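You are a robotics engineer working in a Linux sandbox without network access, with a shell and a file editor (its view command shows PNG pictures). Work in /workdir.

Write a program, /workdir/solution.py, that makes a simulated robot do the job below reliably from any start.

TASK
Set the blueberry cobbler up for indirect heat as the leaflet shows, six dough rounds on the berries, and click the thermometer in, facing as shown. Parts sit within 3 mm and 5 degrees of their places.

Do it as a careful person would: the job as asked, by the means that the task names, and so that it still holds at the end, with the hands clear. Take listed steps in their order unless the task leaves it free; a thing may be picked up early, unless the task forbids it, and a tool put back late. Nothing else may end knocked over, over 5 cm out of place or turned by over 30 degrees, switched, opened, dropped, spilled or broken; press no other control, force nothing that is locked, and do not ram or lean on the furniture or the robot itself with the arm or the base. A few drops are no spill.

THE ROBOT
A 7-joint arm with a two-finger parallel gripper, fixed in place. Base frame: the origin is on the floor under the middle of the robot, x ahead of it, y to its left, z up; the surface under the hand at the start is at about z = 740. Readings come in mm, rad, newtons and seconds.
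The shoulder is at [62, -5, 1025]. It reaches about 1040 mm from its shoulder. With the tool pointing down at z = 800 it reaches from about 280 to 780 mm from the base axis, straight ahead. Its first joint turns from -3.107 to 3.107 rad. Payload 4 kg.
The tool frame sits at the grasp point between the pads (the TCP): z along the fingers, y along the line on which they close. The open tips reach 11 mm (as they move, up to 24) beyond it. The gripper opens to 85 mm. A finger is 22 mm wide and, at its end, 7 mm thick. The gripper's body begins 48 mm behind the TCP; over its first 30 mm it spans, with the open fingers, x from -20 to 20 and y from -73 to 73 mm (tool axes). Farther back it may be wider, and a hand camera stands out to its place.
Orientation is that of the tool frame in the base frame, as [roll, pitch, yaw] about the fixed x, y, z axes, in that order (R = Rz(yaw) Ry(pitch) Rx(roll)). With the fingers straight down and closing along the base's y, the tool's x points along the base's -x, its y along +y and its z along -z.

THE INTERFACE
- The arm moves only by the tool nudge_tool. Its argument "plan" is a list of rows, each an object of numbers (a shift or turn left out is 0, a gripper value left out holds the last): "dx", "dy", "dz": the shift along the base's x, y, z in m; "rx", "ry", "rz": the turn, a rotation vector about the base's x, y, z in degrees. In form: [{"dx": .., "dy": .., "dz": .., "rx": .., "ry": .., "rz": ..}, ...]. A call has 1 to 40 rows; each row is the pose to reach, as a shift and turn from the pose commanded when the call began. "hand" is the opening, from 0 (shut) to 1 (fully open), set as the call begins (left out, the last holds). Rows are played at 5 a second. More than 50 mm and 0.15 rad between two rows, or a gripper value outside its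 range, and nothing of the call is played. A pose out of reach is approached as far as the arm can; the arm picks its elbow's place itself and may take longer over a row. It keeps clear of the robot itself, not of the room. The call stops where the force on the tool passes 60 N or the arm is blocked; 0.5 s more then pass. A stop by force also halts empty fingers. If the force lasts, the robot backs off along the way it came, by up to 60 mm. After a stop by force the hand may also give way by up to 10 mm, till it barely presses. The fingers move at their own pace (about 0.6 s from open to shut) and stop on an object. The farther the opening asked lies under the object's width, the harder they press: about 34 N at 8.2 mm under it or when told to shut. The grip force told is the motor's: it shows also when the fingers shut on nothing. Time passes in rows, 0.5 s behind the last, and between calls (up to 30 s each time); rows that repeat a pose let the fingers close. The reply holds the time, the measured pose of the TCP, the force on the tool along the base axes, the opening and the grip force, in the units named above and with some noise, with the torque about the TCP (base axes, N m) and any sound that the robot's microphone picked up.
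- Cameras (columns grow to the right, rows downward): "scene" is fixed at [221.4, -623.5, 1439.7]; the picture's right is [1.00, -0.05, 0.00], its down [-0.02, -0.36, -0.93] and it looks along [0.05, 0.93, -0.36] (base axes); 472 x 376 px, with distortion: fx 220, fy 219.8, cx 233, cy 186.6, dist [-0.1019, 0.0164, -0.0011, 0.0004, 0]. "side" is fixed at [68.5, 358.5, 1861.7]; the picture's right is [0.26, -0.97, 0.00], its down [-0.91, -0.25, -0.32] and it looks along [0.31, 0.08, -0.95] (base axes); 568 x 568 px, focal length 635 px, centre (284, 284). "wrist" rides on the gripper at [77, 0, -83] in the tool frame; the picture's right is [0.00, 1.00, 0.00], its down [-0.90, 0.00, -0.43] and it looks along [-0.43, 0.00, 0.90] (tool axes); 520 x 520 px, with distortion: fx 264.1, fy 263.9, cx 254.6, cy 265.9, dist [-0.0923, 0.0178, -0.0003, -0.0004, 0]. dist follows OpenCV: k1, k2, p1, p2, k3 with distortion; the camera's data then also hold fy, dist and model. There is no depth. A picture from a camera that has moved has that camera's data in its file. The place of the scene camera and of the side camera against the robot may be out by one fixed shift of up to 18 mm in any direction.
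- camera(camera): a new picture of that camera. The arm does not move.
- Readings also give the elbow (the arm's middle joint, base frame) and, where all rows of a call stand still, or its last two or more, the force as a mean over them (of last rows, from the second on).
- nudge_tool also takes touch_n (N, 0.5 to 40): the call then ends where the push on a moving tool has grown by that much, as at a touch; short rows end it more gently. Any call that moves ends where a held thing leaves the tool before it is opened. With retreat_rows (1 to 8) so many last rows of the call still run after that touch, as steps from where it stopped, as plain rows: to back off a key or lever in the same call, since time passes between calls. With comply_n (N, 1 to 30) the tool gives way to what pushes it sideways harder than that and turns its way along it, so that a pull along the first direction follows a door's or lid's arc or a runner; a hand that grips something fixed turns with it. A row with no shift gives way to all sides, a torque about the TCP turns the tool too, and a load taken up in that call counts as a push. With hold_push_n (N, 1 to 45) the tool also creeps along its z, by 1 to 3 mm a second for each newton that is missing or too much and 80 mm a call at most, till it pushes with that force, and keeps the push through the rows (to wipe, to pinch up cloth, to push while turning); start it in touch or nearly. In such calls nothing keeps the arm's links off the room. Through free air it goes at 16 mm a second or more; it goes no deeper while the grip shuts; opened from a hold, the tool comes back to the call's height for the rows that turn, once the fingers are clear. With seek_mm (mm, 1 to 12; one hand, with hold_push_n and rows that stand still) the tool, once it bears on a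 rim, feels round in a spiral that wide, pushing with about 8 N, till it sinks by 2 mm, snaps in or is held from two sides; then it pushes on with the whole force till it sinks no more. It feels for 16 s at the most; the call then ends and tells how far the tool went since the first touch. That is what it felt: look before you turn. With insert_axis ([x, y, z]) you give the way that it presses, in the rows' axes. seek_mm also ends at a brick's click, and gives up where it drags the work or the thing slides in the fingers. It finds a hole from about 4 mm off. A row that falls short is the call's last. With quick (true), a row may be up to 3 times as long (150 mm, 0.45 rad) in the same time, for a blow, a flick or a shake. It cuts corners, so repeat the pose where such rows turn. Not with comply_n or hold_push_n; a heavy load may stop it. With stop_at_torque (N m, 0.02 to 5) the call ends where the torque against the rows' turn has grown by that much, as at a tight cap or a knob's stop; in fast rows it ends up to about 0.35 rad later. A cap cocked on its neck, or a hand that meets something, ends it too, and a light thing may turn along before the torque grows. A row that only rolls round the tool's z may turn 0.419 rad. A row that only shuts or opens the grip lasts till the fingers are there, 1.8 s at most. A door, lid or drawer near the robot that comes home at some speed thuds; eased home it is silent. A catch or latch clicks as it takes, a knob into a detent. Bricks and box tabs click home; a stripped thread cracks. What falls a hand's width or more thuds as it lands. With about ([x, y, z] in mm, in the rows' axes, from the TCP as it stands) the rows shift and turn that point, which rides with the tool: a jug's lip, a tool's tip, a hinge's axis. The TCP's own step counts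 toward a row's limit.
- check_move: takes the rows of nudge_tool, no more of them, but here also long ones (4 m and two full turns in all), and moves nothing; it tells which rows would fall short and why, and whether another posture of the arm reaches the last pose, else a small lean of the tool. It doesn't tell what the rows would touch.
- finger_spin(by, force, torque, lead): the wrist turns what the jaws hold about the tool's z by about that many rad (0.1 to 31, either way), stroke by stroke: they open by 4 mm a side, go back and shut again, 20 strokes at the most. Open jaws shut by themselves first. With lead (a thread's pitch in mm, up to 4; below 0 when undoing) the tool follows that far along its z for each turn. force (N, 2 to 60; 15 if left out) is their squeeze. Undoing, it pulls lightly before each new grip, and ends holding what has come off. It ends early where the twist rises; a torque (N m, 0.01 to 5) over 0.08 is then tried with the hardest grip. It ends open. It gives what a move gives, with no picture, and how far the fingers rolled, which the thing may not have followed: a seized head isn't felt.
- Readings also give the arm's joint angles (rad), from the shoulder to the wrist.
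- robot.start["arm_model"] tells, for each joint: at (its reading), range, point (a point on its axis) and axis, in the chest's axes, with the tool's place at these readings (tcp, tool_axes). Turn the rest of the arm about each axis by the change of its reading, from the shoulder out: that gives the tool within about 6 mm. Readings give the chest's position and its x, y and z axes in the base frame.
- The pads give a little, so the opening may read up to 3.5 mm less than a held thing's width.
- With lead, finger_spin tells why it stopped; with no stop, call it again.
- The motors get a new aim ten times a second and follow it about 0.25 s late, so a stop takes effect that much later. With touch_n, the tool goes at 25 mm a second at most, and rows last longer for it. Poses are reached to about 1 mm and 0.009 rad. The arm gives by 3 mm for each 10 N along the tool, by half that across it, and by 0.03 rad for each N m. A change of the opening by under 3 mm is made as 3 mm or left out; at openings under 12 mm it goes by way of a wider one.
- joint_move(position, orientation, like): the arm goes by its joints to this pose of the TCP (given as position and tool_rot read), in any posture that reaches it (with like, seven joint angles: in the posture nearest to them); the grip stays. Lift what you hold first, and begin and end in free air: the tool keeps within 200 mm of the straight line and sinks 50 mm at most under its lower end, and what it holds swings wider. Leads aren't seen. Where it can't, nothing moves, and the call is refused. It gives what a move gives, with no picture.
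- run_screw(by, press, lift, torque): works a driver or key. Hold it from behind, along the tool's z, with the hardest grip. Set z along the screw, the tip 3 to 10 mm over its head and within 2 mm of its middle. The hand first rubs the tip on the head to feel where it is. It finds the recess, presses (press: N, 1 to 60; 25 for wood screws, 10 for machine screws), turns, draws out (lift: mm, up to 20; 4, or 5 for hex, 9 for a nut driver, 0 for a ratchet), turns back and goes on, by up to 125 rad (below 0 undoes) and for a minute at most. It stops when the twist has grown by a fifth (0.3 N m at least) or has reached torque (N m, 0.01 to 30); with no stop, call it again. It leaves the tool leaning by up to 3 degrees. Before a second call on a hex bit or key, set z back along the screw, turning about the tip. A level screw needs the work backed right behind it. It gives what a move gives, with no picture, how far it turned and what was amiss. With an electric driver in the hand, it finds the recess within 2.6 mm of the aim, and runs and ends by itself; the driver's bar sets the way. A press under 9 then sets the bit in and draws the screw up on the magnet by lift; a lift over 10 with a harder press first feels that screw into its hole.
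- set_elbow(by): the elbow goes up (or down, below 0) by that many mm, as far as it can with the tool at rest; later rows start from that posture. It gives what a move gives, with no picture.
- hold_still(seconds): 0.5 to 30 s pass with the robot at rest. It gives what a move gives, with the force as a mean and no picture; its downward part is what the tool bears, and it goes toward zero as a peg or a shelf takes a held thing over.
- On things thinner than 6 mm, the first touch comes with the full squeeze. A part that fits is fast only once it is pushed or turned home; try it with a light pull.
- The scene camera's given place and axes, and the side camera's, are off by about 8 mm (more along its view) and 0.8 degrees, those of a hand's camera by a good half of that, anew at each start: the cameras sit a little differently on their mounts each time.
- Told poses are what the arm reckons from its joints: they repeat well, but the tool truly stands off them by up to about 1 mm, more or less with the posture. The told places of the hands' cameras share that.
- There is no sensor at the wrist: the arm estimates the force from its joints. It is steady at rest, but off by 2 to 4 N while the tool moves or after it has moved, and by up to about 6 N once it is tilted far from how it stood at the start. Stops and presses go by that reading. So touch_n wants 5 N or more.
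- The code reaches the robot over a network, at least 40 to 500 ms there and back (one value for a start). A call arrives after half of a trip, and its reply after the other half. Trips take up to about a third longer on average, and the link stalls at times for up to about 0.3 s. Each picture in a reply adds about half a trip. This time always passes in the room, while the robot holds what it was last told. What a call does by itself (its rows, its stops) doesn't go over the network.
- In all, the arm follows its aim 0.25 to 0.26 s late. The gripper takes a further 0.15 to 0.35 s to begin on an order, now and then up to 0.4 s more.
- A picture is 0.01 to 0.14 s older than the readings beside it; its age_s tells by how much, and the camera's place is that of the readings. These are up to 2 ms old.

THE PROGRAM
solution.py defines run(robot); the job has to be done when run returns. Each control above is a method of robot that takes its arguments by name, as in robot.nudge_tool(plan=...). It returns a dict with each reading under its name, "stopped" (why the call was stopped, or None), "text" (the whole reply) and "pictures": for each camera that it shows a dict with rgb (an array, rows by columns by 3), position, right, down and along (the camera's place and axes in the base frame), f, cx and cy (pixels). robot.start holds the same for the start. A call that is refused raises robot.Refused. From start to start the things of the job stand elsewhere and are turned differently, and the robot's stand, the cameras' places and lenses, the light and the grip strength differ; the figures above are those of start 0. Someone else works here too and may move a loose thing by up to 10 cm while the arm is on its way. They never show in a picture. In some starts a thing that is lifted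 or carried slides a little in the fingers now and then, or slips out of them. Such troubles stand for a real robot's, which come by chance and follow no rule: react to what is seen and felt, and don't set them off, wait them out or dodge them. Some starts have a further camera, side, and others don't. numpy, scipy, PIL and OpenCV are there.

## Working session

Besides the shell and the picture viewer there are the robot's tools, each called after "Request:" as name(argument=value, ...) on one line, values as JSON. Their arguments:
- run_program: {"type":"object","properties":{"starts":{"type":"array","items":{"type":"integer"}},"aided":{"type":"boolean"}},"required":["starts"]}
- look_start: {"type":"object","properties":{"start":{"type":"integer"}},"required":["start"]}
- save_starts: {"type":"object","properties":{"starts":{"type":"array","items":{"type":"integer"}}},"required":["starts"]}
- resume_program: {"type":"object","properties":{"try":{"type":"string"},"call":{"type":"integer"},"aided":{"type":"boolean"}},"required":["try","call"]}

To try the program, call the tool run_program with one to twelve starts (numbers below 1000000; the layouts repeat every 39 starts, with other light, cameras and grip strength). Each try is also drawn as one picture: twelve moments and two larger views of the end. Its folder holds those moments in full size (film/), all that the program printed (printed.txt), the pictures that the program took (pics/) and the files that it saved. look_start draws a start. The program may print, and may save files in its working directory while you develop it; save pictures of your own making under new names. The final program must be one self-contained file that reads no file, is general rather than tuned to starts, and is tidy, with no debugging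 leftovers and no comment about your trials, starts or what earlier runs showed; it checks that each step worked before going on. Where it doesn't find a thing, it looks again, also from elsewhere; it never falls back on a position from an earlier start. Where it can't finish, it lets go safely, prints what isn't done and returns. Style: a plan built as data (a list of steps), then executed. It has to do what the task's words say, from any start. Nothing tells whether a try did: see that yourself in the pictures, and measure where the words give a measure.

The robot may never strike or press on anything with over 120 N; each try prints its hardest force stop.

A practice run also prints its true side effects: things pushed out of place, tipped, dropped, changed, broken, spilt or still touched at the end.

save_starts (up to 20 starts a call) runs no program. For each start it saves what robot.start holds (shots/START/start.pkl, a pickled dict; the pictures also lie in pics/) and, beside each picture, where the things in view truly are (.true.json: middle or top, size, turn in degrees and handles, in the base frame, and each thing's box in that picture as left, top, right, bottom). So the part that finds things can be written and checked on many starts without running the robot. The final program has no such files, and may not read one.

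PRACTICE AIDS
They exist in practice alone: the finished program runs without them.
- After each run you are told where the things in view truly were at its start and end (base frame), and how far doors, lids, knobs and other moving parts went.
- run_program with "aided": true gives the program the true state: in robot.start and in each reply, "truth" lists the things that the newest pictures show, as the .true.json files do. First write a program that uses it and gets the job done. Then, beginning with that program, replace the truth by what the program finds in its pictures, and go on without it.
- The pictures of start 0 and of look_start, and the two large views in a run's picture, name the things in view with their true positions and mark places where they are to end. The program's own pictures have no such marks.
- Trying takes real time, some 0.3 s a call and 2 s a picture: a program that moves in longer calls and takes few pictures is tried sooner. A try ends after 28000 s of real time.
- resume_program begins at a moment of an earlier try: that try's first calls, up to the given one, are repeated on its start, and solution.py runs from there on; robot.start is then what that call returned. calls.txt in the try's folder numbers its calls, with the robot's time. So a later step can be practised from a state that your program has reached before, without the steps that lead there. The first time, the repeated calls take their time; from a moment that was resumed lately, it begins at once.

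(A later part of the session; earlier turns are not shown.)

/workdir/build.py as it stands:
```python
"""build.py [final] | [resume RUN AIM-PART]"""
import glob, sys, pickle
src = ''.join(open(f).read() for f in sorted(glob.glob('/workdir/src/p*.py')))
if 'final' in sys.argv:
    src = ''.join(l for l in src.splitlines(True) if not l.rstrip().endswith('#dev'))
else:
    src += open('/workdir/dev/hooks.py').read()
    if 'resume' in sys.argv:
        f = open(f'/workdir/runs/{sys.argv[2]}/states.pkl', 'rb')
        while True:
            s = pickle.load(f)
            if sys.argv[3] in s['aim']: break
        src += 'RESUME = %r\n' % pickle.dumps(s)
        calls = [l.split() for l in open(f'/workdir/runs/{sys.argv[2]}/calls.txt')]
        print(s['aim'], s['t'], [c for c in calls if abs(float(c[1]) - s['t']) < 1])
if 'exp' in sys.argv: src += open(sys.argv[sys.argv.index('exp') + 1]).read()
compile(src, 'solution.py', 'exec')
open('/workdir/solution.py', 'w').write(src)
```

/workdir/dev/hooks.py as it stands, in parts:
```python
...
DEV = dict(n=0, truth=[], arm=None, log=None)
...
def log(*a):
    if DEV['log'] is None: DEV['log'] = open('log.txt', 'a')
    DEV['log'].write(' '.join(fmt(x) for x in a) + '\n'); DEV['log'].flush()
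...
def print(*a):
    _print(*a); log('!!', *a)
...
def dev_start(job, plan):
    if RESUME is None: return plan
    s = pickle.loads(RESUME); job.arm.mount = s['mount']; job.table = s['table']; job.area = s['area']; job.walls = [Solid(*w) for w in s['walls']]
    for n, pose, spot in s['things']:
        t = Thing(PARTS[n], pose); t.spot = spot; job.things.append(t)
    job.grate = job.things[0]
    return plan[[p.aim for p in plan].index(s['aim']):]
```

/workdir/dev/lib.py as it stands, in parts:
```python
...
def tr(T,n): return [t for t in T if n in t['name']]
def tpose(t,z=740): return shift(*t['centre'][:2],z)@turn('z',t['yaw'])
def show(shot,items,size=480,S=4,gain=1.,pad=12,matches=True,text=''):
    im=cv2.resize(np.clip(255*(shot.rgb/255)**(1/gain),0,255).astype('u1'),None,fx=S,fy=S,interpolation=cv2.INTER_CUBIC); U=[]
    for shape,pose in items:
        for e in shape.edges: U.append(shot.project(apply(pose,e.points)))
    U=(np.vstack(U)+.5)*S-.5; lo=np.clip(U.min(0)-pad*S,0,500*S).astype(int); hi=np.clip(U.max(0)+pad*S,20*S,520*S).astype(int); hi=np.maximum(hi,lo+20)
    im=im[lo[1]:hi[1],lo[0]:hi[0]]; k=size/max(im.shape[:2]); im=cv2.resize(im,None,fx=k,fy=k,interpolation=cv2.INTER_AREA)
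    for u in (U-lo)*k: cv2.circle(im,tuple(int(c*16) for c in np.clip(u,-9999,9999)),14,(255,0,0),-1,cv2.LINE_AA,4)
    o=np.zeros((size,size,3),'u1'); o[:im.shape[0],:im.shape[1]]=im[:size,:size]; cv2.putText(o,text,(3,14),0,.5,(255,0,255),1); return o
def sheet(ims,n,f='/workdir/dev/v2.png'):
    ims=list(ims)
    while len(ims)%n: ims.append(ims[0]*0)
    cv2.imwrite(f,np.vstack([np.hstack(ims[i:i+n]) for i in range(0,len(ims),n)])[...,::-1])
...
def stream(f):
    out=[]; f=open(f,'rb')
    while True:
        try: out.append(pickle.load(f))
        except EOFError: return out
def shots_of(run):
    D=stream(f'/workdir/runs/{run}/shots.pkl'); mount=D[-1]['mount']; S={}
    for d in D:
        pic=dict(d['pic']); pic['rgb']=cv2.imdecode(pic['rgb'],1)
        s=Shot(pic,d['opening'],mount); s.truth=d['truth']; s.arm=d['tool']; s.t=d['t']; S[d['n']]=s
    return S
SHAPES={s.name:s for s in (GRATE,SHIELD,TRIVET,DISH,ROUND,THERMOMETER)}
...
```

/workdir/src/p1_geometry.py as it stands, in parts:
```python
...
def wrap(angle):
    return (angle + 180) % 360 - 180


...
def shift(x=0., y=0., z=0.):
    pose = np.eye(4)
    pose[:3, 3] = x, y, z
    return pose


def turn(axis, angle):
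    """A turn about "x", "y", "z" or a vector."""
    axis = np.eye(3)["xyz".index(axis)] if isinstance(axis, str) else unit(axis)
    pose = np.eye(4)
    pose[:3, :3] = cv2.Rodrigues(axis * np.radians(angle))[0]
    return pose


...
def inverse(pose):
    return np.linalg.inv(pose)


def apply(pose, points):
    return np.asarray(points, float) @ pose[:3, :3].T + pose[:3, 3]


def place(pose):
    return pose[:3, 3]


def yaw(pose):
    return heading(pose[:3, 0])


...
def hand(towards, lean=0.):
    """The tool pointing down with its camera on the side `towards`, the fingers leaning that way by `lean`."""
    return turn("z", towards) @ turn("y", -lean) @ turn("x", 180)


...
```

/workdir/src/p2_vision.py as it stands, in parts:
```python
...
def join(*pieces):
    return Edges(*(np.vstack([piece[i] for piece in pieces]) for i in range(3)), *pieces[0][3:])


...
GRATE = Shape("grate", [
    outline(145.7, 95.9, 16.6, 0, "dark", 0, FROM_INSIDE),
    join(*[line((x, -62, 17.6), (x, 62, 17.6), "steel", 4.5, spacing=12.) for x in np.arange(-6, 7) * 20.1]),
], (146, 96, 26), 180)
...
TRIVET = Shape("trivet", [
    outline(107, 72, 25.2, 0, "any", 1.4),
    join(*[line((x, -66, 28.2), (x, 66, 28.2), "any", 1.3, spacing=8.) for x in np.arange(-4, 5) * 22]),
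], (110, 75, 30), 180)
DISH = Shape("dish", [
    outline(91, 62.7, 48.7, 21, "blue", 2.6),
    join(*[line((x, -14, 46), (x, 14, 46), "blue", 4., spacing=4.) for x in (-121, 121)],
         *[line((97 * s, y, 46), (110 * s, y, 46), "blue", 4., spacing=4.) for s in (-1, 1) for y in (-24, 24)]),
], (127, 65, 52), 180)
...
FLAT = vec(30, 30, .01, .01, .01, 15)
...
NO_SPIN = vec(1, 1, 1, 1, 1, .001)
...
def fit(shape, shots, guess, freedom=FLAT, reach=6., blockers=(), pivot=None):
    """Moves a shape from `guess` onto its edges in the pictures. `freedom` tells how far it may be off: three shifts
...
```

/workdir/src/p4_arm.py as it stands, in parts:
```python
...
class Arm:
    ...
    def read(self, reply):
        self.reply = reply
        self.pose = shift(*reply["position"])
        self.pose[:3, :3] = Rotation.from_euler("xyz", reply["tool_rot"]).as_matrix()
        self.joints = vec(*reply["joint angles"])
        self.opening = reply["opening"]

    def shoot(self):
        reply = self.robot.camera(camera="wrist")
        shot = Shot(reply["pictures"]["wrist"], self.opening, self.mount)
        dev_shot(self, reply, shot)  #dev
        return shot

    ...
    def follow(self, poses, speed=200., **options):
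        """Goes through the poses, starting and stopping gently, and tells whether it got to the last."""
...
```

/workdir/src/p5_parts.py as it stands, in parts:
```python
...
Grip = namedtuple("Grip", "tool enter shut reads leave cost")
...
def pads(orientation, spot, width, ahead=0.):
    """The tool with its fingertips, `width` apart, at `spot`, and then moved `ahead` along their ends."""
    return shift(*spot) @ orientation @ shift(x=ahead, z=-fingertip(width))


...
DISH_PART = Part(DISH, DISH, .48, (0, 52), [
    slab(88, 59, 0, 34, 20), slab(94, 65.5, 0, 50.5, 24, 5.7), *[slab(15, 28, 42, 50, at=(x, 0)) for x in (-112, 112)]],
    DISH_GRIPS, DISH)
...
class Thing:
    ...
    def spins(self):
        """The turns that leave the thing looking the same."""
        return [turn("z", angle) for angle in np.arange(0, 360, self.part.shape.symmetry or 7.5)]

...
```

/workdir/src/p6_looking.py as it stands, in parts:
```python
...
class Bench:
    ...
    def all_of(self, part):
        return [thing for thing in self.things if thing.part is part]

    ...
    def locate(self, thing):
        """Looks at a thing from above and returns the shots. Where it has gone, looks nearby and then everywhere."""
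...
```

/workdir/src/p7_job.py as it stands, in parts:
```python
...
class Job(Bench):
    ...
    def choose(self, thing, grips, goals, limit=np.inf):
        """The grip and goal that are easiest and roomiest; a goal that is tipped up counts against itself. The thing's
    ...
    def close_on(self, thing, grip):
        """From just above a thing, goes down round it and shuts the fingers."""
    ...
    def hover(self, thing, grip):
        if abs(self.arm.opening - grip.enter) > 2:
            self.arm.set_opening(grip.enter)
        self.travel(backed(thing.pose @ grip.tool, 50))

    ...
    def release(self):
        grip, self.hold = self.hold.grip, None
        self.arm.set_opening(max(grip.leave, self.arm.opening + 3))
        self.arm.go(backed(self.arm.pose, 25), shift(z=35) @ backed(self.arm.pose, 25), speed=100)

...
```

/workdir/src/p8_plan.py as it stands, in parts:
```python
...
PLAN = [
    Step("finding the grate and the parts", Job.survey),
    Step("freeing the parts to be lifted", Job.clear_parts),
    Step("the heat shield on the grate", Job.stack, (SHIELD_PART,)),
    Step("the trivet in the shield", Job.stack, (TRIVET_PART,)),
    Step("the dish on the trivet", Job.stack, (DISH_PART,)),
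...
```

```bash
cd /workdir; python3 dev/rep.py 020_start1; sed -n '/== the thermo/,$p' runs/020_start35/log.txt | cut -c1-190 | head -50; sed -n '/== freeing/,/== the trivet/p' runs/020_start3/log.txt | cut -c1-190
```

```text
##### 020_start1 == None t 667.80
trivet in the shield  #25 sits heat shield (0 0) 0.68 miss 9.41 [3.7 0.2] err [ 2.1 -1.4 -7.3] yaw 0.0 truetilt 0
trivet in the shield  #25 sits trivet (0 0) 0.89 miss 3.92 [-0.1  0.1] err [-0.8 -0.4  0.7] yaw -0.0 truetilt 0
trivet in the shield  nudge 171.20 stopped in row 3: the force on the tool changed by ()  (10.88 0.56) (-2.30 -0.80 3.20) 48.00 42.70
trivet in the shield  #30 sits heat shield (0 0) 0.68 miss 5.14 [1.3 0.2] err [-1.4 -1.3  1.1] yaw 0.4 truetilt 0
trivet in the shield  #30 sits trivet (0 0) 0.89 miss 12.83 [4.5 0.2] err [ 0.1  0.9 -0.4] yaw -0.8 truetilt 6
trivet in the shield  #35 sits heat shield (0 0) 0.68 miss 9.54 [-0.8 -1. ] err [-2.1 -3.3 -6.9] yaw 0.6 truetilt 0
trivet in the shield  #35 sits trivet (0 0) 0.88 miss 2.62 [ 1.4 -0.4] err [ 0.  -1.3  0.7] yaw 0.3 truetilt 0
trivet in the shield  #38 hold (0.79 False [0.6 0.6 2.6] [-15.9   0.3  -0.2]) 48.00 42.70 err [ 0.5 -5.2 -1.6] yaw -0.2 truetilt 0
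trivet in the shield  #40 sits heat shield (0 0) 0.53 miss 9.56 [-0.7 -1.2] err [-1.3 -2.5 -1. ] yaw -0.3 truetilt 0
trivet in the shield  #40 sits trivet (0 0) 0.90 miss 1.92 [-0.1 -1.5] err [-0.5 -0.3  0.7] yaw -0.5 truetilt 0
dish on the trivet t  #45 sits dish (0 0) 0.81 miss 2.86 [ 0.4 -2.7] err [ 0.1 -1.5  0.7] yaw 0.2 truetilt 0
dish on the trivet t  #55 sits dish (0 0) 0.92 miss 2.21 [ 1.  -1.4] err [ 0.6 -1.   0.7] yaw 0.5 truetilt 0
front middle dough ro nudge 349.00 stopped in row 3: the held thing left the tool; th ()  (1.02 0.00) (-0.60 -0.40 1.10) 39.60 2.70
front left dough roun #65 sits dough round (-56 -28) 0.87 miss 2.14 [ 1.1 -1.8] err [-0.2 -1.3  0.7] yaw 0.0 truetilt 0
front right dough rou nudge 420.90 stopped in row 3: the held thing left the tool; th ()  (0.81 0.52) (0.00 -0.80 2.70) 39.60 1.70
thermometer clicked i socket 0.57 [-0.6  0.7  0. ] False
thermometer clicked i nudge 591.20 stopped in row 11: the force on the tool changed b ()  (4.21 0.77) (1.90 -1.30 1.90) 46.00 42.60
thermometer clicked i tip [ 0.8 -0.1 -6. ] 0.76
thermometer clicked i nudge 646.90 stopped in row 12: the force on the tool changed b ()  (13.90 0.51) (-0.70 -2.10 0.70) 0.00 33.10
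thermometer clicked i poke True 0.11
== the thermometer clicked in, facing the front t 943.40
    seek thermometer (0.95 0.95 0.95 0.95 0.95 0.94)
  #149 top thermometer [247.5 409.7 756. ] tilt 0.0 err [0.5 0.3 0. ] yaw -0.5 truetilt 91
    seek thermometer (0.94 0.94 0.94 0.94 0.94 0.94)
  #151 top thermometer [247.4 409.5 756. ] tilt 0.0 err [0.4 0.1 0. ] yaw -0.6 truetilt 91
  grip thermometer lean 0 (0.00 0.15 0.14)
  near 0.89 (1.55 1.36)
  #152 near thermometer [247.5 409.5 756. ] tilt 0.0 err [0.5 0.1 0. ] yaw -0.5 truetilt 91
  shut 45.90 38.20 (1.00 0.10 0.50) [-1.1 -0.  -0.1]
  #153 hold (0.73 False [-0.4 -0.4 -0.5] [-0.2 -0.6 -0. ]) 45.90 37.30 err [ 0.9 -0.7  0. ] yaw -0.6 truetilt 91
  way (0 130 -172 0 1) 20.00
  #154 hold (0.77 False [-0.6  0.1 -0.9] [-0.1 -0.5  1.1]) 45.90 37.70 err [-0.4  1.5  0.3] yaw 0.4 truetilt 90
  lowered [-0.   0.5  0.1] 2.30
    seek thermometer (0.92 0.86 0.86 0.86 0.86 0.86)
  #156 top thermometer [669.7 143.3 748. ] tilt 0.0 err [0.5 0.3 0. ] yaw 0.4 truetilt 91
!! Trouble with the thermometer clicked in, facing the front: there is no way to take the thermometer.
    seek thermometer (0.92 0.92 0.92 0.92 0.92 0.91)
  #158 top thermometer [669.5 143.3 748. ] tilt 0.0 err [0.4 0.2 0. ] yaw 0.5 truetilt 91
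    seek thermometer (0.93 0.87 0.86 0.86 0.86 0.86)
  #160 top thermometer [669.7 143.3 748. ] tilt 0.0 err [0.6 0.3 0. ] yaw 0.5 truetilt 91
  grip thermometer lean 0 (0.00 0.16 0.14)
  near 0.85 (1.79 1.30)
  #161 near thermometer [669.7 143.3 748. ] tilt 0.0 err [0.6 0.2 0. ] yaw 0.4 truetilt 91
  shut 45.90 37.60 (0.60 0.20 0.90) [-0.1 -0.1  0.8]
  #162 hold (0.74 False [-1.2  0.1 -0.5] [ 0.  -0.4  0.1]) 45.90 38.20 err [-0.2  0.8  0.4] yaw 0.5 truetilt 91
  way (0 0 -1 0 1) 20.00
  #163 hold (0.57 False [-1.1  0.1 -0.5] [ 0.  -0.7 -0.3]) 45.90 38.20 err [-0.4  0.8  0.6] yaw 0.1 truetilt 90
  lowered [ 0.3 -0.4 -0.2] 3.10
    seek thermometer (0.95 0.95 0.95 0.95 0.94 0.94)
  #165 top thermometer [669.3 143.3 748. ] tilt 0.0 err [-0.1  1.1  0. ] yaw 0.3 truetilt 91
!! Trouble with the thermometer clicked in, facing the front: there is no way to take the thermometer.
    seek thermometer (0.92 0.92 0.92 0.92 0.92 0.92)
  #167 top thermometer [669.3 143.1 748. ] tilt 0.0 err [-0.1  0.9  0. ] yaw 0.5 truetilt 91
    seek thermometer (0.93 0.93 0.93 0.93 0.93 0.92)
  #169 top thermometer [669.3 143.2 748. ] tilt 0.0 err [-0.1  0.9  0. ] yaw 0.4 truetilt 91
  grip thermometer lean 0 (0.00 0.16 0.14)
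  near 0.76 (0.95 1.62)
  #170 near thermometer [669.3 143.2 748. ] tilt 0.0 err [-0.1  0.9  0. ] yaw 0.3 truetilt 91
  shut 45.90 37.90 (1.10 0.50 0.80) [0.4 0.3 0.6]
  #171 hold (0.84 False [-0.6 -0.  -0.7] [-0.  -1.  -0.4]) 45.90 37.30 err [-0.1  1.4 -0.2] yaw 0.2 truetilt 91
  way (0 0 0 0 1) 20.00
  #172 hold (0.71 False [-0.3 -0.1 -0.3] [-0.1 -1.2 -0.5]) 45.90 37.90 err [0.  0.6 0.1] yaw 0.5 truetilt 91
  lowered [0.3 0.4 0. ] 1.20
    seek thermometer (0.95 0.95 0.95 0.95 0.95 0.95)
  #174 top thermometer [669.8 143.6 748. ] tilt 0.0 err [0.4 0.2 0. ] yaw 0.7 truetilt 91
!! Trouble with the thermometer clicked in, facing the front: there is no way to take the thermometer.
    seek thermometer (0.94 0.93 0.93 0.93 0.93 0.93)
  #176 top thermometer [670.  143.3 748. ] tilt 0.0 err [ 0.5 -0.1  0. ] yaw 0.6 truetilt 91
    seek thermometer (0.93 0.93 0.93 0.92 0.92 0.92)
  #178 top thermometer [669.8 143.2 748. ] tilt 0.0 err [ 0.3 -0.2  0. ] yaw 0.7 truetilt 91
== freeing the parts to be lifted t 49.40
    seek thermometer (0.74 0.74 0.73 0.70 0.70 0.50)
  #13 top thermometer [ 853.1 -324.7  759.4] tilt 43.7 err [1.3 1.2 3. ] yaw 1.0 truetilt 125
  grip thermometer lean 65 (0.76 1.36 0.63)
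  near 0.71 (4.42 3.66)
  #14 near thermometer [ 853.1 -324.8  759.5] tilt 43.8 err [1.2 1.2 3.1] yaw 0.3 truetilt 125
  shut 45.20 42.10 (0.70 -0.30 0.80) [-0.1  0.5  1.3]
  #15 hold (0.92 True [ 0.6  0.3 -1.4] [ 1.   9.4 15.9]) 45.20 41.60 err [-0.5 -2.3  0.5] yaw 17.5 truetilt 125
  way (0 0 70 0 1) 19.50
  #16 hold (1.00 True [-0.3 -0.4  0.5] [ 0.3  0.1 14. ]) 45.20 41.80 err [5.9 0.5 0.2] yaw 25.4 truetilt 115
  lowered [ 0.4 -0.1 -1.4] 0.60
== the heat shield on the grate t 97.50
    seek heat shield (0.95 0.95 0.70 0.69 0.61 0.58)
  #17 top heat shield [ 762.  -410.   741.4] tilt 0.0 err [-1.   0.   1.4] yaw 0.1 truetilt 0
  grip heat shield lean 24 (0.16 0.25 0.20)
  near 0.90 (0.60 0.52)
  #18 near heat shield [ 762.  -409.8  741.4] tilt 0.0 err [-1.   0.2  1.4] yaw 0.1 truetilt 0
  shut 2.90 37.20 (0.70 0.40 0.50) [-0.4 -0.3  0.3]
  #19 hold (0.89 False [-0.7  0.1  0. ] [-2.4  2.6 -0.2]) 3.20 37.70 err [ 0.1 -0.4  0.1] yaw -0.7 truetilt 2
  way (20 0 83 0.40 1) 20.00
  #20 hold (0.88 False [-0.3  0.4 -0. ] [-2.8  2.1 -0.1]) 3.20 37.60 err [ 0.6  0.3 -0.9] yaw -0.8 truetilt 1
  lowered [-0.   0.3 -1.9] 3.10
  grate 0.99 (0.42 0.03)
  #21 sits heat shield (0 0) 0.98 miss 1.71 [-1.6 -0.1] err [-1.4  0.2  2.4] yaw 0.0 truetilt 0
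== the trivet in the shield t 139.40
```

```bash
cd /workdir/dev; cat > t22.py <<'E'
from lib import *
import re
ims=[]
for run,ns in (('020_start35',(27,55,80)),('020_start1',(25,40,45)),('020_start3',(26,31)),('020_start20',(24,))):
    S=shots_of(run)
    for n in ns:
        s=S[n]; t=tr(s.truth,'dish' if n in(80,45) else 'trivet')[0]; sh=DISH if n in (80,45) else TRIVET
        p=tpose(t,t['centre'][2]-sh.size[2]/2)
        ims.append(show(s,[(sh._replace(edges=sh.edges[:1]),p)],size=520,text=f'{run} {n}'))
sheet(ims[:6],3)
E
python3 t22.py
```

```text
(no output)
```

View /workdir/dev/v2.png

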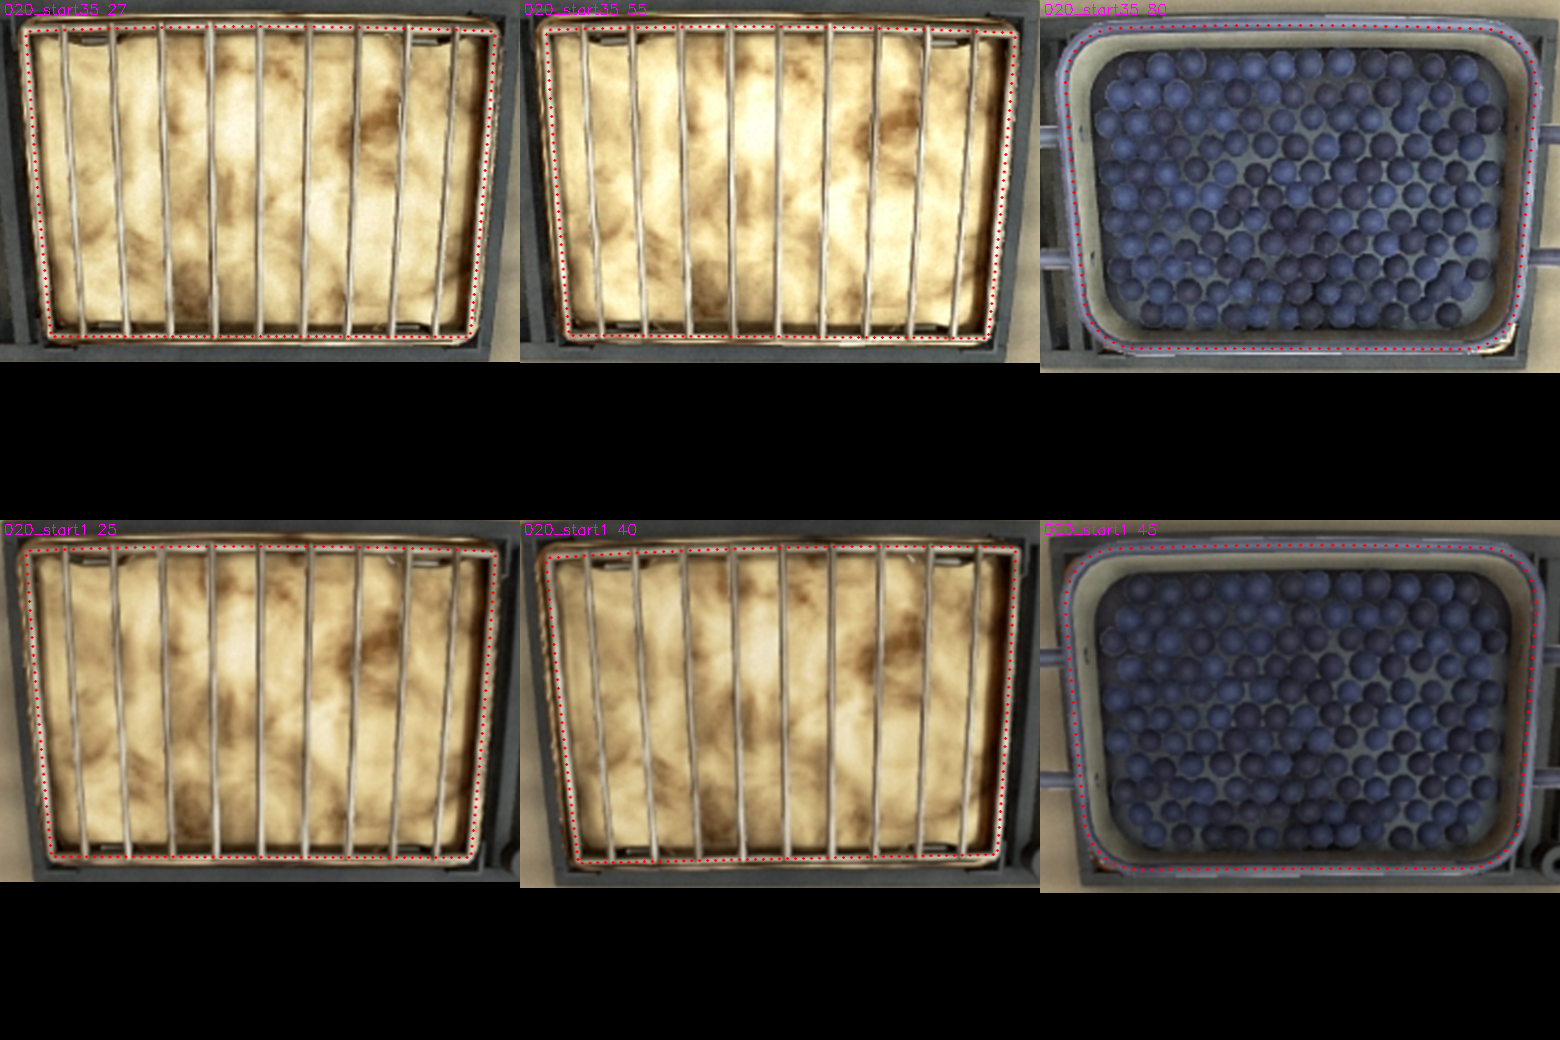

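```bash
cd /workdir/dev; cat > t23.py <<'E'
from lib import *
import re
LV={'heat shield':17.3,'trivet':21,'dish':51,'dough round':85}
KEY={'heat shield':'shield','trivet':'trivet','dish':'dish','dough round':'round'}
for run in sorted(os.path.basename(d) for d in glob.glob('/workdir/runs/0[12][8901]_*')):
    if not os.path.exists(f'/workdir/runs/{run}/holds.pkl'): continue
    S=shots_of(run); L=open(f'/workdir/runs/{run}/log.txt').read(); st=stream(f'/workdir/runs/{run}/states.pkl')[-1]; T=st['table']
    out={}
    for n in sorted({int(x) for x in re.findall(r'#(\d+) sits',L)}):
        s=S[n]; g=tr(s.truth,'baking')
        if not g: continue
        G=tpose(g[0],T); top=None
        for name in LV:
            for t in tr(s.truth,KEY[name]):
                if np.hypot(*(place(G)-t['centre'])[:2])<90 and t['tilt']<2 and t['centre'][2]>760: top=name
        if top is None: continue
        cov=[(tpose(tr(s.truth,'dish')[0],T+51),(92,64,50))] if top in('dish','dough round') else []
        gf=fit(GRATE._replace(edges=GRATE.edges[:1]),[s],G,FLAT,5.,cov); ge=place(inverse(G)@gf.pose)[:2]
        out.setdefault('grate',[]).append([*ge,wrap(yaw(gf.pose)-yaw(G))])
        for t in tr(s.truth,KEY[top]):
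            if np.hypot(*(place(G)-t['centre'])[:2])>90 or t['tilt']>2: continue
            P=tpose(t,T+LV[top]); f=fit(SHAPES[top],[s],P,FLAT*(NO_SPIN if top=='dough round' else 1),4.)
            out.setdefault(top,[]).append([*((place(f.pose)-place(P))@G[:3,:2]-ge),wrap(yaw(f.pose)-yaw(P))])
    print(run,'T%.1f'%T,' | '.join(f'{k[:7]} {len(v)} {np.mean(v,0).round(1)}±{np.std(v,0)[:2].max():.1f}' for k,v in out.items()))
E
python3 t23.py; cd ..; sed -n '/== the dish/,/== the front mid/p' runs/020_start1/log.txt | cut -c1-150 | grep -v seek
```

```text
018_start0 T739.8 grate 11 [-0.2  0.3  0. ]±0.2 | heat sh 1 [ 0.1 -0.4  0.5]±0.0 | trivet 2 [ 0.3 -0.6 -0.2]±0.4 | dish 1 [-0.7  0.2  0.3]±0.0 | dough r 27 [ 0.5 -0.2 -0. ]±0.5
019_start15 T739.4 grate 10 [-0.5 -0.6  0.3]±0.2 | heat sh 1 [0.4 0.2 0.2]±0.0 | trivet 1 [0.7 0.1 0.3]±0.0 | dish 2 [ 0.6 -0.1 -0. ]±0.7 | dough r 21 [ 0.5 -0.  -0. ]±0.3
020_start1 T739.7 grate 13 [-0.3  0.  -0. ]±0.2 | heat sh 2 [ 1.1 -0.2 -0. ]±0.1 | trivet 3 [ 1.1 -0.3 -0.2]±0.2 | dish 2 [0.6 0.2 0.4]±0.2 | dough r 21 [ 1.1 -0.4 -0. ]±0.3
020_start20 T740.8 grate 24 [-0.5 -0.7 -0. ]±0.2 | heat sh 15 [-0.   0.1 -0.2]±0.2 | trivet 9 [ 0.7 -0.2 -0.1]±0.2
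020_start3 T741.4 grate 12 [1.7 0.1 0.2]±0.2 | heat sh 3 [-0.1  0.1 -0. ]±0.2 | trivet 9 [-1.6 -0.4 -0. ]±0.3
020_start35 T740.3 grate 21 [ 1. -0. -0.]±0.1 | heat sh 3 [-0.1  0.2 -0.2]±0.3 | trivet 9 [-0.9  0.1  0. ]±0.3 | dish 3 [-0.9 -0.   0.4]±0.7 | dough r 21 [-0.6  0.1 -0. ]±0.4
== the dish on the trivet t 233.40
  #41 top dish [358.5 107.6 739.7] tilt 0.0 err [ 0.5 -0.4 -0.3] yaw -0.2 truetilt 0
  grip dish lean 20 (0.00 0.11 0.02)
  near 0.84 (1.21 0.07)
  #42 near dish [358.7 106.7 739. ] tilt 0.1 err [ 0.8 -1.3 -1. ] yaw -0.2 truetilt 0
  shut 5.20 41.10 (-1.70 -0.40 0.20) [ 0.6 -0.  -0.2]
  #43 hold (0.73 False [ 0.1 -0.   0. ] [-1.1  0.5 -0.1]) 5.20 41.10 err [ 0.6 -1.4 -1.1] yaw 0.1 truetilt 1
  way (0 0 176 0 1) 19.40
  #44 hold (0.72 False [-1.4 -0.7 -0.6] [-1.6  0.6 -0.2]) 5.20 41.50 err [-0.5  0.3 -0.5] yaw -0.2 truetilt 2
  lowered [-0.1 -0.1 -1.7] -2.50
  grate 0.93 (0.15 0.04)
  #45 sits dish (0 0) 0.81 miss 2.86 [ 0.4 -2.7] err [ 0.1 -1.5  0.7] yaw 0.2 truetilt 0
  #46 top dish [546.9 430.6 791.7] tilt 0.0 err [-0.1 -1.4  0.7] yaw 0.1 truetilt 0
  grip dish lean 20 (0.00 0.05 0.02)
  near 0.87 (2.54 0.27)
  #47 near dish [546.6 432.2 789.6] tilt 0.3 err [-0.5  0.3 -1.4] yaw -0.0 truetilt 0
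  shut 5.20 42.10 (-0.40 0.20 2.10) [-0.5 -0.2  0.2]
  #48 hold (0.71 False [-1.2 -0.6 -0. ] [-1.5  0.5 -0.2]) 5.20 41.50 err [-0.3 -0.1 -1. ] yaw 0.6 truetilt 1
  way (0 0 0 0 1) 20.00
  #49 hold (0.68 False [-0.5 -0.1 -0.3] [-1.2  0.4 -0.1]) 5.20 41.40 err [-0.   0.7 -1.3] yaw 0.4 truetilt 1
  lowered [ 0.2 -0.  -2.5] -3.10
  grate 0.90 (0.48 0.02)
  #51 top dish [547.  431.9 791.7] tilt 0.0 err [ 0.  -0.1  0.7] yaw 0.2 truetilt 0
  grip dish lean 20 (0.00 0.05 0.02)
  near 0.84 (1.89 0.27)
  #52 near dish [546.7 432.8 789.7] tilt 0.4 err [-0.4  0.9 -1.3] yaw 0.1 truetilt 0
  shut 5.60 41.50 (-1.30 -0.10 2.90) [-0.3 -0.4  0.1]
  #53 hold (0.70 False [-1.1 -0.4 -0.1] [-1.1  0.4 -0.1]) 5.20 41.60 err [-0.8  0.5 -1.2] yaw 0.1 truetilt 1
  way (0 0 0 0 1) 20.00
  #54 hold (0.69 False [-0.5 -0.1 -0.3] [-1.   0.3 -0. ]) 5.20 41.10 err [-0.3  0.5 -0.8] yaw 0.6 truetilt 1
  lowered [ 0.1  1.1 -2.1] -4.90
  grate 0.89 (0.37 0.04)
  #55 sits dish (0 0) 0.92 miss 2.21 [ 1.  -1.4] err [ 0.6 -1.   0.7] yaw 0.5 truetilt 0
== the front middle dough round t 332.00
```

```bash
cd /workdir; sed -n '/== the heat/,/#23 top/p' runs/020_start35/log.txt | grep -v seek | cut -c1-160;  sed -n '/#32 near/,/#36 top/p' runs/020_start35/log.txt | grep -v seek | cut -c1-160; sed -n '/== the dish/,/== the front mid/p' runs/020_start35/log.txt | grep -E "hold|lowered|sits|shut" | cut -c1-160; sed -n '/== the thermo/,$p' runs/020_start1/log.txt | grep -v seek | cut -c1-160
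```

```text
== the heat shield on the grate t 43.40
  #10 top heat shield [493.3 724.1 740.3] tilt 0.0 err [0.3 0.1 0.3] yaw 0.5 truetilt 0
  grip heat shield lean 24 (0.16 0.34 0.21)
  near 0.86 (0.53 0.13)
  #11 near heat shield [493.4 724.  740.3] tilt 0.0 err [ 0.4 -0.   0.3] yaw 0.5 truetilt 0
  shut 2.70 33.00 (1.30 -1.40 0.10) [-0.2  0.1  0.3]
  #12 hold (0.95 False [ 0.3 -0.  -0.1] [-1.6 -0.7 -0.4]) 3.30 33.70 err [-0.1  0.7  0.2] yaw 0.3 truetilt 2
  way (20 0 79 0 1) 20.00
  #13 hold (0.96 False [ 1.3  0.1 -0.1] [-2.7 -1.3 -0.1]) 3.30 33.70 err [ 0.4  1.8 -0.7] yaw -0.8 truetilt 2
  lowered [ 0.1  0.2 -0.7] 1.00
  grate 0.99 (0.03 0.02)
  #14 sits heat shield (0 0) 0.97 miss 0.68 [ 0.3 -0.3] err [-0.1  0.7  1.3] yaw -0.3 truetilt 0
== the trivet in the shield t 93.70
  #15 top trivet [525.4 131.5 740.3] tilt 0.0 err [0.4 0.5 0.3] yaw -0.3 truetilt 0
  grip trivet lean 0 (0.00 0.03 0.02)
  near 0.32 (4.55 1.34)
!! Trouble with the trivet in the shield: the trivet isn't where it was.
  #18 top trivet [508.7  77.7 740.3] tilt 0.0 err [-0.3 -0.3  0.3] yaw 0.0 truetilt 0
  grip trivet lean 0 (0.00 0.03 0.02)
  near 0.92 (0.56 0.16)
  #19 near trivet [508.9  77.6 740.3] tilt 0.0 err [-0.1 -0.4  0.3] yaw 0.1 truetilt 0
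  shut 48.00 38.00 (1.80 0.90 1.50) [-0.2 -0.1  0.1]
  #20 hold (0.85 True [ 4.3 -0.9 -0. ] [-0.5 -0.6 -0. ]) 48.00 37.50 err [3.5 0.8 0.2] yaw 0.0 truetilt 0
  way (20 0 0 0 1) 20.00
  #21 hold (0.80 False [0.  0.8 0.8] [1.2 0.6 0.1]) 48.00 37.50 err [ 4.1 -0.7 -0.4] yaw -0.1 truetilt 0
    nudge 126.30 stopped in row 4: the force on the tool changed by ()  (9.38 0.25) (1.10 -1.00 1.10) 48.00 38.00
  lowered [-0.   0.5  6.4] 1.10
  grate 0.99 (0.09 0.01)
  #22 sits trivet (0 0) 0.85 miss 10.29 [-0.4  0.9] err [ 5.8  0.1 -0.4] yaw -0.4 truetilt 6
  #23 top trivet [488.9 410.5 769.2] tilt 6.5 err [2.6 0.8 0.1] yaw -0.1 truetilt 6
  #32 near trivet [492.3 411.3 761.3] tilt 1.4 err [-0.7  1.7  0.3] yaw -0.0 truetilt 0
  shut 48.00 38.00 (2.20 1.10 2.40) [0.5 0.3 0.6]
  #33 hold (0.83 False [-0.  -0.5  1.4] [ 0.4 -0.2 -0.5]) 48.00 38.10 err [-0.8  0.  -1.5] yaw 0.4 truetilt 0
  way (0 0 0 0 1) 20.00
  #34 hold (0.77 False [-0.   0.3 -0.3] [ 3.2  0.2 -0.2]) 48.00 38.30 err [-1.1  0.2  0.4] yaw 0.2 truetilt 1
    nudge 202.20 stopped in row 3: the force on the tool changed by ()  (9.51 0.22) (1.70 0.50 1.80) 48.00 37.90
  lowered [0.  0.3 6.5] 1.80
  grate 0.99 (0.10 0.00)
  #35 sits heat shield (0 0) 0.60 miss 9.09 [ 2.3 -0.3] err [-0.7  2.2  1.8] yaw 0.6 truetilt 0
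  #35 sits trivet (0 0) 0.87 miss 12.60 [5.5 0.2] err [-0.4  1.1  0.1] yaw -0.2 truetilt 6
  #36 top trivet [498.7 409.5 769.2] tilt 6.9 err [0.1 1.2 0.1] yaw -0.5 truetilt 6
  shut 4.50 35.60 (3.30 2.20 -0.10) [ 0.6  0.4 -0.4]
  #78 hold (0.69 False [ 0.1 -0.1 -0.1] [-3.8  0.4 -0. ]) 4.50 35.30 err [ 1.2 -1.4 -0.9] yaw 0.1 truetilt 4
  #79 hold (0.79 False [-0.4 -0.7 -0.2] [-5.   0.6 -0.2]) 4.50 35.70 err [-0.7  1.6 -0.6] yaw 0.7 truetilt 5
  lowered [ 0.2  0.5 -2.4] -4.60
  #80 sits dish (0 0) 0.92 miss 3.76 [2.7 2.2] err [0.5 0.3 1.3] yaw 0.3 truetilt 0
  shut 3.60 34.10 (1.90 -0.50 -1.80) [-0.5  0.3 -0.9]
  #83 hold (0.80 False [-0.6 -0.2 -0. ] [-7.8  0.4 -0.1]) 3.60 34.60 err [-1.5  0.9 -0.2] yaw -0.1 truetilt 8
  #84 hold (0.80 False [-0.8 -0.3 -0.2] [-7.8  0.3 -0.1]) 3.60 34.30 err [-0.9  1.  -0.2] yaw 0.5 truetilt 8
  lowered [-0.7  0.1 -2.3] -4.40
  shut 5.10 36.10 (-0.20 0.40 0.80) [-1.  -0.2  0.7]
  #88 hold (0.71 False [-0.8 -0.2  0.3] [-1.7  0.1 -0.2]) 5.10 37.40 err [ 0.   1.3 -2.1] yaw -0.1 truetilt 2
  #89 hold (0.77 False [-0.4  0.3 -1.2] [-1.2  0.1  0.1]) 5.10 36.80 err [-0.3  2.  -0.7] yaw 0.2 truetilt 2
  lowered [ 0.3  0.6 -2.2] -5.90
  #90 sits dish (0 0) 0.88 miss 2.80 [-2.1 -0.1] err [-0.4  0.1  1.3] yaw 0.3 truetilt 0
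  shut 4.50 35.60 (-1.40 -0.10 1.30) [-0.4 -0.3 -0.3]
  #93 hold (0.79 False [-1.1 -0.6  0.5] [-5.5  0.8 -0.2]) 4.50 35.20 err [-0.8  1.5 -0.4] yaw 0.8 truetilt 5
  #94 hold (0.75 False [-1.  -0.7  0.2] [-5.5  0.8 -0.2]) 4.50 35.00 err [-1.4  1.5 -1.1] yaw 0.8 truetilt 5
  lowered [-0.2 -0.2 -2.6] -7.00
  shut 5.70 36.40 (0.90 -0.10 1.00) [0.  0.2 0.3]
  #98 hold (0.75 False [-1.   0.2 -1. ] [-0.7  0.3 -0.2]) 5.70 36.40 err [-0.6  1.9 -0.8] yaw 0.2 truetilt 1
  #99 hold (0.75 False [ 0.3 -0.2  0.4] [-0.9 -0.1  0. ]) 5.70 36.60 err [-0.5  2.1 -1.2] yaw 0.2 truetilt 1
  lowered [-0.1  0.3 -3.1] -5.20
  #100 sits dish (0 0) 0.86 miss 2.19 [ 1.1 -0.5] err [-0.2  0.4  1.3] yaw 0.5 truetilt 0
  shut 5.70 37.00 (0.60 0.00 0.30) [-0.2  0.2  0.9]
  #103 hold (0.75 False [ 0.2 -0.2  1.1] [-1.1 -0.1  0.2]) 5.70 37.30 err [ 1.1  1.7 -1.9] yaw -0.2 truetilt 1
  #104 hold (0.74 False [ 0.2  0.1 -1.4] [-0.3  0.1  0.3]) 5.70 36.40 err [-0.5  1.7 -1.4] yaw -0.8 truetilt 0
  lowered [-0.8 -0.8 -3.5] -5.30
  shut 5.10 36.60 (0.40 0.80 2.20) [-1.1  0.2  0.8]
  #108 hold (0.71 False [-0.7  0.1 -0.6] [-1.3  0.6 -0.1]) 5.10 36.40 err [ 0.6  1.6 -1.6] yaw -0.4 truetilt 1
  #109 hold (0.76 False [-0.5  0.1 -0.2] [-1.4  0.6 -0. ]) 5.10 36.40 err [-0.1  2.  -1.4] yaw -0.5 truetilt 1
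  lowered [ 0.3  0.  -3.3] -5.80
== the thermometer clicked in, facing the front t 547.00
  #87 top thermometer [395.4 554.  754. ] tilt 10.4 err [ 0.6 -0.9 -0.8] yaw 0.7 truetilt 80
  grip thermometer lean 42 (0.20 0.52 0.02)
  near 0.91 (0.65 1.55)
  #88 near thermometer [395.5 554.  754. ] tilt 10.9 err [ 0.6 -0.9 -0.9] yaw 0.9 truetilt 80
  shut 46.00 42.70 (0.80 -0.10 1.80) [-0.3  0.4  0.1]
  #89 hold (0.86 False [-0.  -0.2  1.3] [ 0.1  0.1 -0.2]) 46.00 43.20 err [ 0.6 -0.3  0.4] yaw 0.7 truetilt 80
  way (0 60 -185 0 1) 13.96
  #90 hold (0.84 False [ 0.4 -0.5  0.6] [ 0.1 -2.2 -0.6]) 46.00 42.60 err [-0.1  0.1 -0.1] yaw -6.8 truetilt 1
  socket 0.57 [-0.6  0.7  0. ] False
    nudge 591.20 stopped in row 11: the force on the tool changed b ()  (4.21 0.77) (1.90 -1.30 1.90) 46.00 42.60
  #91 hold (0.66 False [ 0.4 -0.5  0.3] [ 0.1 -0.5  0.6]) 46.00 42.60 err [-0.4  0.7  0.3] yaw -82.4 truetilt 0
  tip [ 0.8 -0.1 -6. ] 0.76
  grip thermometer lean 90 (0.00 0.08 0.03)
  shut 14.00 42.60 (-0.10 -0.80 1.70) [ 0.3  0.8 -0.3]
  press 110.56 (-1.10 -0.80 4.00)
  press 109.56 (-1.30 -0.90 6.40)
  press 106.96 (-1.10 -1.30 5.70)
  press 106.26 (-1.30 -2.30 7.70)
  press 106.26 (-1.60 -2.50 11.70)
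  press 106.26 (-2.10 -2.90 15.10)
  press 106.26 (-2.80 -3.50 18.40)
  press 106.16 (-3.00 -5.00 21.80)
  press 106.16 (-4.20 -4.90 25.50)
  press 106.16 (-4.50 -6.20 29.00)
  press 106.06 (-5.30 -6.60 32.40)
  press 105.86 (-5.60 -5.90 35.60)
  press 105.36 (-6.00 -6.20 37.50)
  press 104.56 (-5.80 -5.70 39.80)
  press 103.36 (-6.10 -4.70 40.40)
  press 101.26 (-5.90 -4.30 41.20)
  press 99.26 (-5.70 -3.20 40.90)
  press 96.96 (-6.80 -3.80 41.40)
  press 95.16 (-6.70 -4.10 41.20)
  press 93.56 (-6.60 -1.90 41.70)
    nudge 646.90 stopped in row 12: the force on the tool changed b ()  (13.90 0.51) (-0.70 -2.10 0.70) 0.00 33.10
  poke True 0.11
  press 126.16 (-0.60 -2.30 3.40)
  press 126.06 (-0.80 -2.90 6.70)
  press 126.06 (-1.00 -3.10 10.10)
  press 125.36 (-1.50 -2.40 12.00)
  press 125.26 (-1.70 -2.80 14.90)
  press 124.96 (-2.20 -3.30 17.50)
  press 124.66 (-2.40 -3.40 21.00)
  press 124.56 (-2.60 -3.30 22.70)
  press 124.36 (-2.50 -3.10 25.60)
  press 123.86 (-3.30 -2.40 28.10)
  press 123.76 (-3.20 -2.80 30.60)
    nudge 659.70 None (heard: snap)  (2.27 0.21) (-4.10 -1.50 29.70) 0.00 32.90
  press 120.36 (-4.10 -1.50 29.70)
== the last look over the cobbler t 662.20
  grate 0.89 (0.51 0.03)
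== None t 667.80
!! Done.
```

```bash
cd /workdir; cat dev/e1.py
cat > dev/e2.py <<'E'


def run(robot):
    job = Job(robot); dev_start(job, PLAN); arm = job.arm
    thing, = job.all_of(DISH_PART)
    for roll, dz in [(20, d) for d in (-1.5, 0, 1.5, 3, 4.5, 6)] + [(24, d) for d in (0, 2, 4, 6)] + [(16, d) for d in (0, 2, 4)]:
        job.locate(thing)
        g = Grip(pads(turn("x", roll) @ hand(0), (0, -58.3 - .15 * dz, 33.6 + dz), 8), 25, 0, (2, 12), 25, 0)
        g2 = g._replace(tool=pads(turn("x", roll) @ hand(180), (0, -58.3 - .15 * dz, 33.6 + dz), 8))
        grip, goal = job.choose(thing, [g, g2], [thing.pose @ s for s in thing.spins()])
        job.hover(thing, grip); p0 = thing.pose
        job.close_on(thing, grip); o = arm.opening; at = arm.pose
        arm.follow([shift(z=30) @ arm.pose], 60)
        robot.hold_still(seconds=2)
        arm.shoot(); t = [t for t in DEV['truth'] if 'dish' in t['name']][0]
        log('EXP', roll, dz, o, arm.opening, arm.reply['gripper_force'], 'tilt', t['tilt'], (t['centre'] - apply(arm.pose @ job.hold.offset, (0, 0, 26))) @ p0[:3, :3])
        arm.follow([shift(z=-2) @ at], 40, touch_n=10)
        job.release(); thing.pose = p0
E
python3 build.py resume 020_start35 "the dish" exp dev/e2.py
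```

```text
def tt(name):
    t=[t for t in DEV['truth'] if name in t['name']]
    return (t[0]['centre'],t[0]['yaw'],t[0]['tilt']) if t else None
def run(robot):
    job=Job(robot); dev_start(job,PLAN); arm=job.arm
    dish,=job.all_of(DISH_PART)
    for roll,high in ((8,0),(8,2),(20,0),(20,2),(30,0),(30,2),(30,4),(40,0),(40,3)):
        phi=np.radians(roll-8); th=np.radians(roll); t=5.
        L=(14.2/np.cos(th)+t*np.sin(phi))/np.cos(phi); w=t*np.cos(phi)+L*np.sin(phi)
        inner=vec(0,-59.6+14.2*np.tan(th),34.5); spot=inner-w/2*vec(0,np.cos(th),np.sin(th))+(0,0,high)
        grips=[Grip(pads(turn("x",roll)@hand(towards,0),spot,w),max(25,w+16),0,(2,30),max(25,w+16),0) for towards in (0,180)]
        job.locate(dish); before=tt('dish')
        grip,_=job.choose(dish,grips,[dish.pose]); arm.set_opening(grip.enter)
        job.travel(backed(dish.pose@grip.tool,50)); job.close_on(dish,grip); home=arm.pose
        row=[roll,high,round(w,1),spot,'|',arm.opening,arm.reply['gripper_force'],arm.reply['wrist_force'][2]]
        arm.shoot(); row+=[tt('dish')[2],'|']
        arm.follow([shift(z=60)@home],60); arm.shoot(); row+=[arm.opening,tt('dish')[2],'|']
        up=arm.pose; arm.follow([shift(40,0,40)@about(place(up),turn('z',30))@up]); arm.follow([up]); arm.shoot(); row+=[arm.opening,tt('dish')[2],'|']
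        arm.follow([shift(z=-1)@home],40); row+=[arm.opening,arm.reply['wrist_force'][2]]
        job.release(); arm.shoot(); row+=[before,tt('dish')]
        log('EXP',*row)
the dish on the trivet 435.9 [['275', '435.9', 's', 'nudge_tool'], ['276', '436.0', 's', 'camera']]
```

Request:
resume_program(try="020_start35", call=276, aided=true)

```text
start 35: the program ran to its end; ended at 724 s after 157 calls; force stops 0; side effects: none; picture: runs/021_start35/film.png
truly, at the start (base frame, mm): iron baking grate middle [494.0, 422.0, 757.0], turned 84.0 degrees; heat shield middle [493.0, 724.0, 750.0], turned 4.0 degrees; wire trivet middle [525.0, 131.0, 755.0], turned -96.0 degrees; blueberry dish middle [317.0, 27.0, 766.0], turned 101.0 degrees; dough round middle [317.0, 345.0, 758.0], turned -25.0 degrees; dough round middle [325.0, 837.0, 750.0], turned -174.0 degrees; dough round middle [242.0, 364.0, 758.0], turned -113.0 degrees; dough round middle [289.0, 591.0, 750.0], turned -51.0 degrees; dough round middle [330.0, 413.0, 758.0], turned 5.0 degrees; dough round middle [274.0, 239.0, 750.0], turned -137.0 degrees; grate thermometer middle [238.0, 422.0, 756.0], turned 36.0 degrees; floured board middle [293.0, 411.0, 744.0], turned -87.0 degrees; wooden block middle [275.0, 685.0, 751.0], turned -90.0 degrees
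truly, at the end (base frame, mm): iron baking grate middle [494.0, 422.0, 757.0], turned 84.0 degrees; heat shield middle [493.0, 409.0, 767.0], turned 84.0 degrees; wire trivet middle [493.0, 409.0, 776.0], turned -95.0 degrees; blueberry dish middle [306.0, 27.0, 766.0], turned 101.0 degrees; dough round middle [317.0, 345.0, 758.0], turned -25.0 degrees; dough round middle [325.0, 837.0, 750.0], turned -174.0 degrees; dough round middle [242.0, 364.0, 758.0], turned -113.0 degrees; dough round middle [289.0, 591.0, 750.0], turned -51.0 degrees; dough round middle [330.0, 413.0, 758.0], turned 5.0 degrees; dough round middle [274.0, 239.0, 750.0], turned -137.0 degrees; grate thermometer middle [238.0, 422.0, 756.0], turned 36.0 degrees; gas valve middle [345.0, -150.0, 764.0], turned -90.0 degrees; gas valve middle [415.0, -150.0, 764.0], turned -73.0 degrees; gas valve middle [485.0, -150.0, 764.0], turned -56.0 degrees; sealing washer middle [357.0, -235.0, 762.0], turned -90.0 degrees; sealing washer middle [415.0, -235.0, 762.0], turned -90.0 degrees
```

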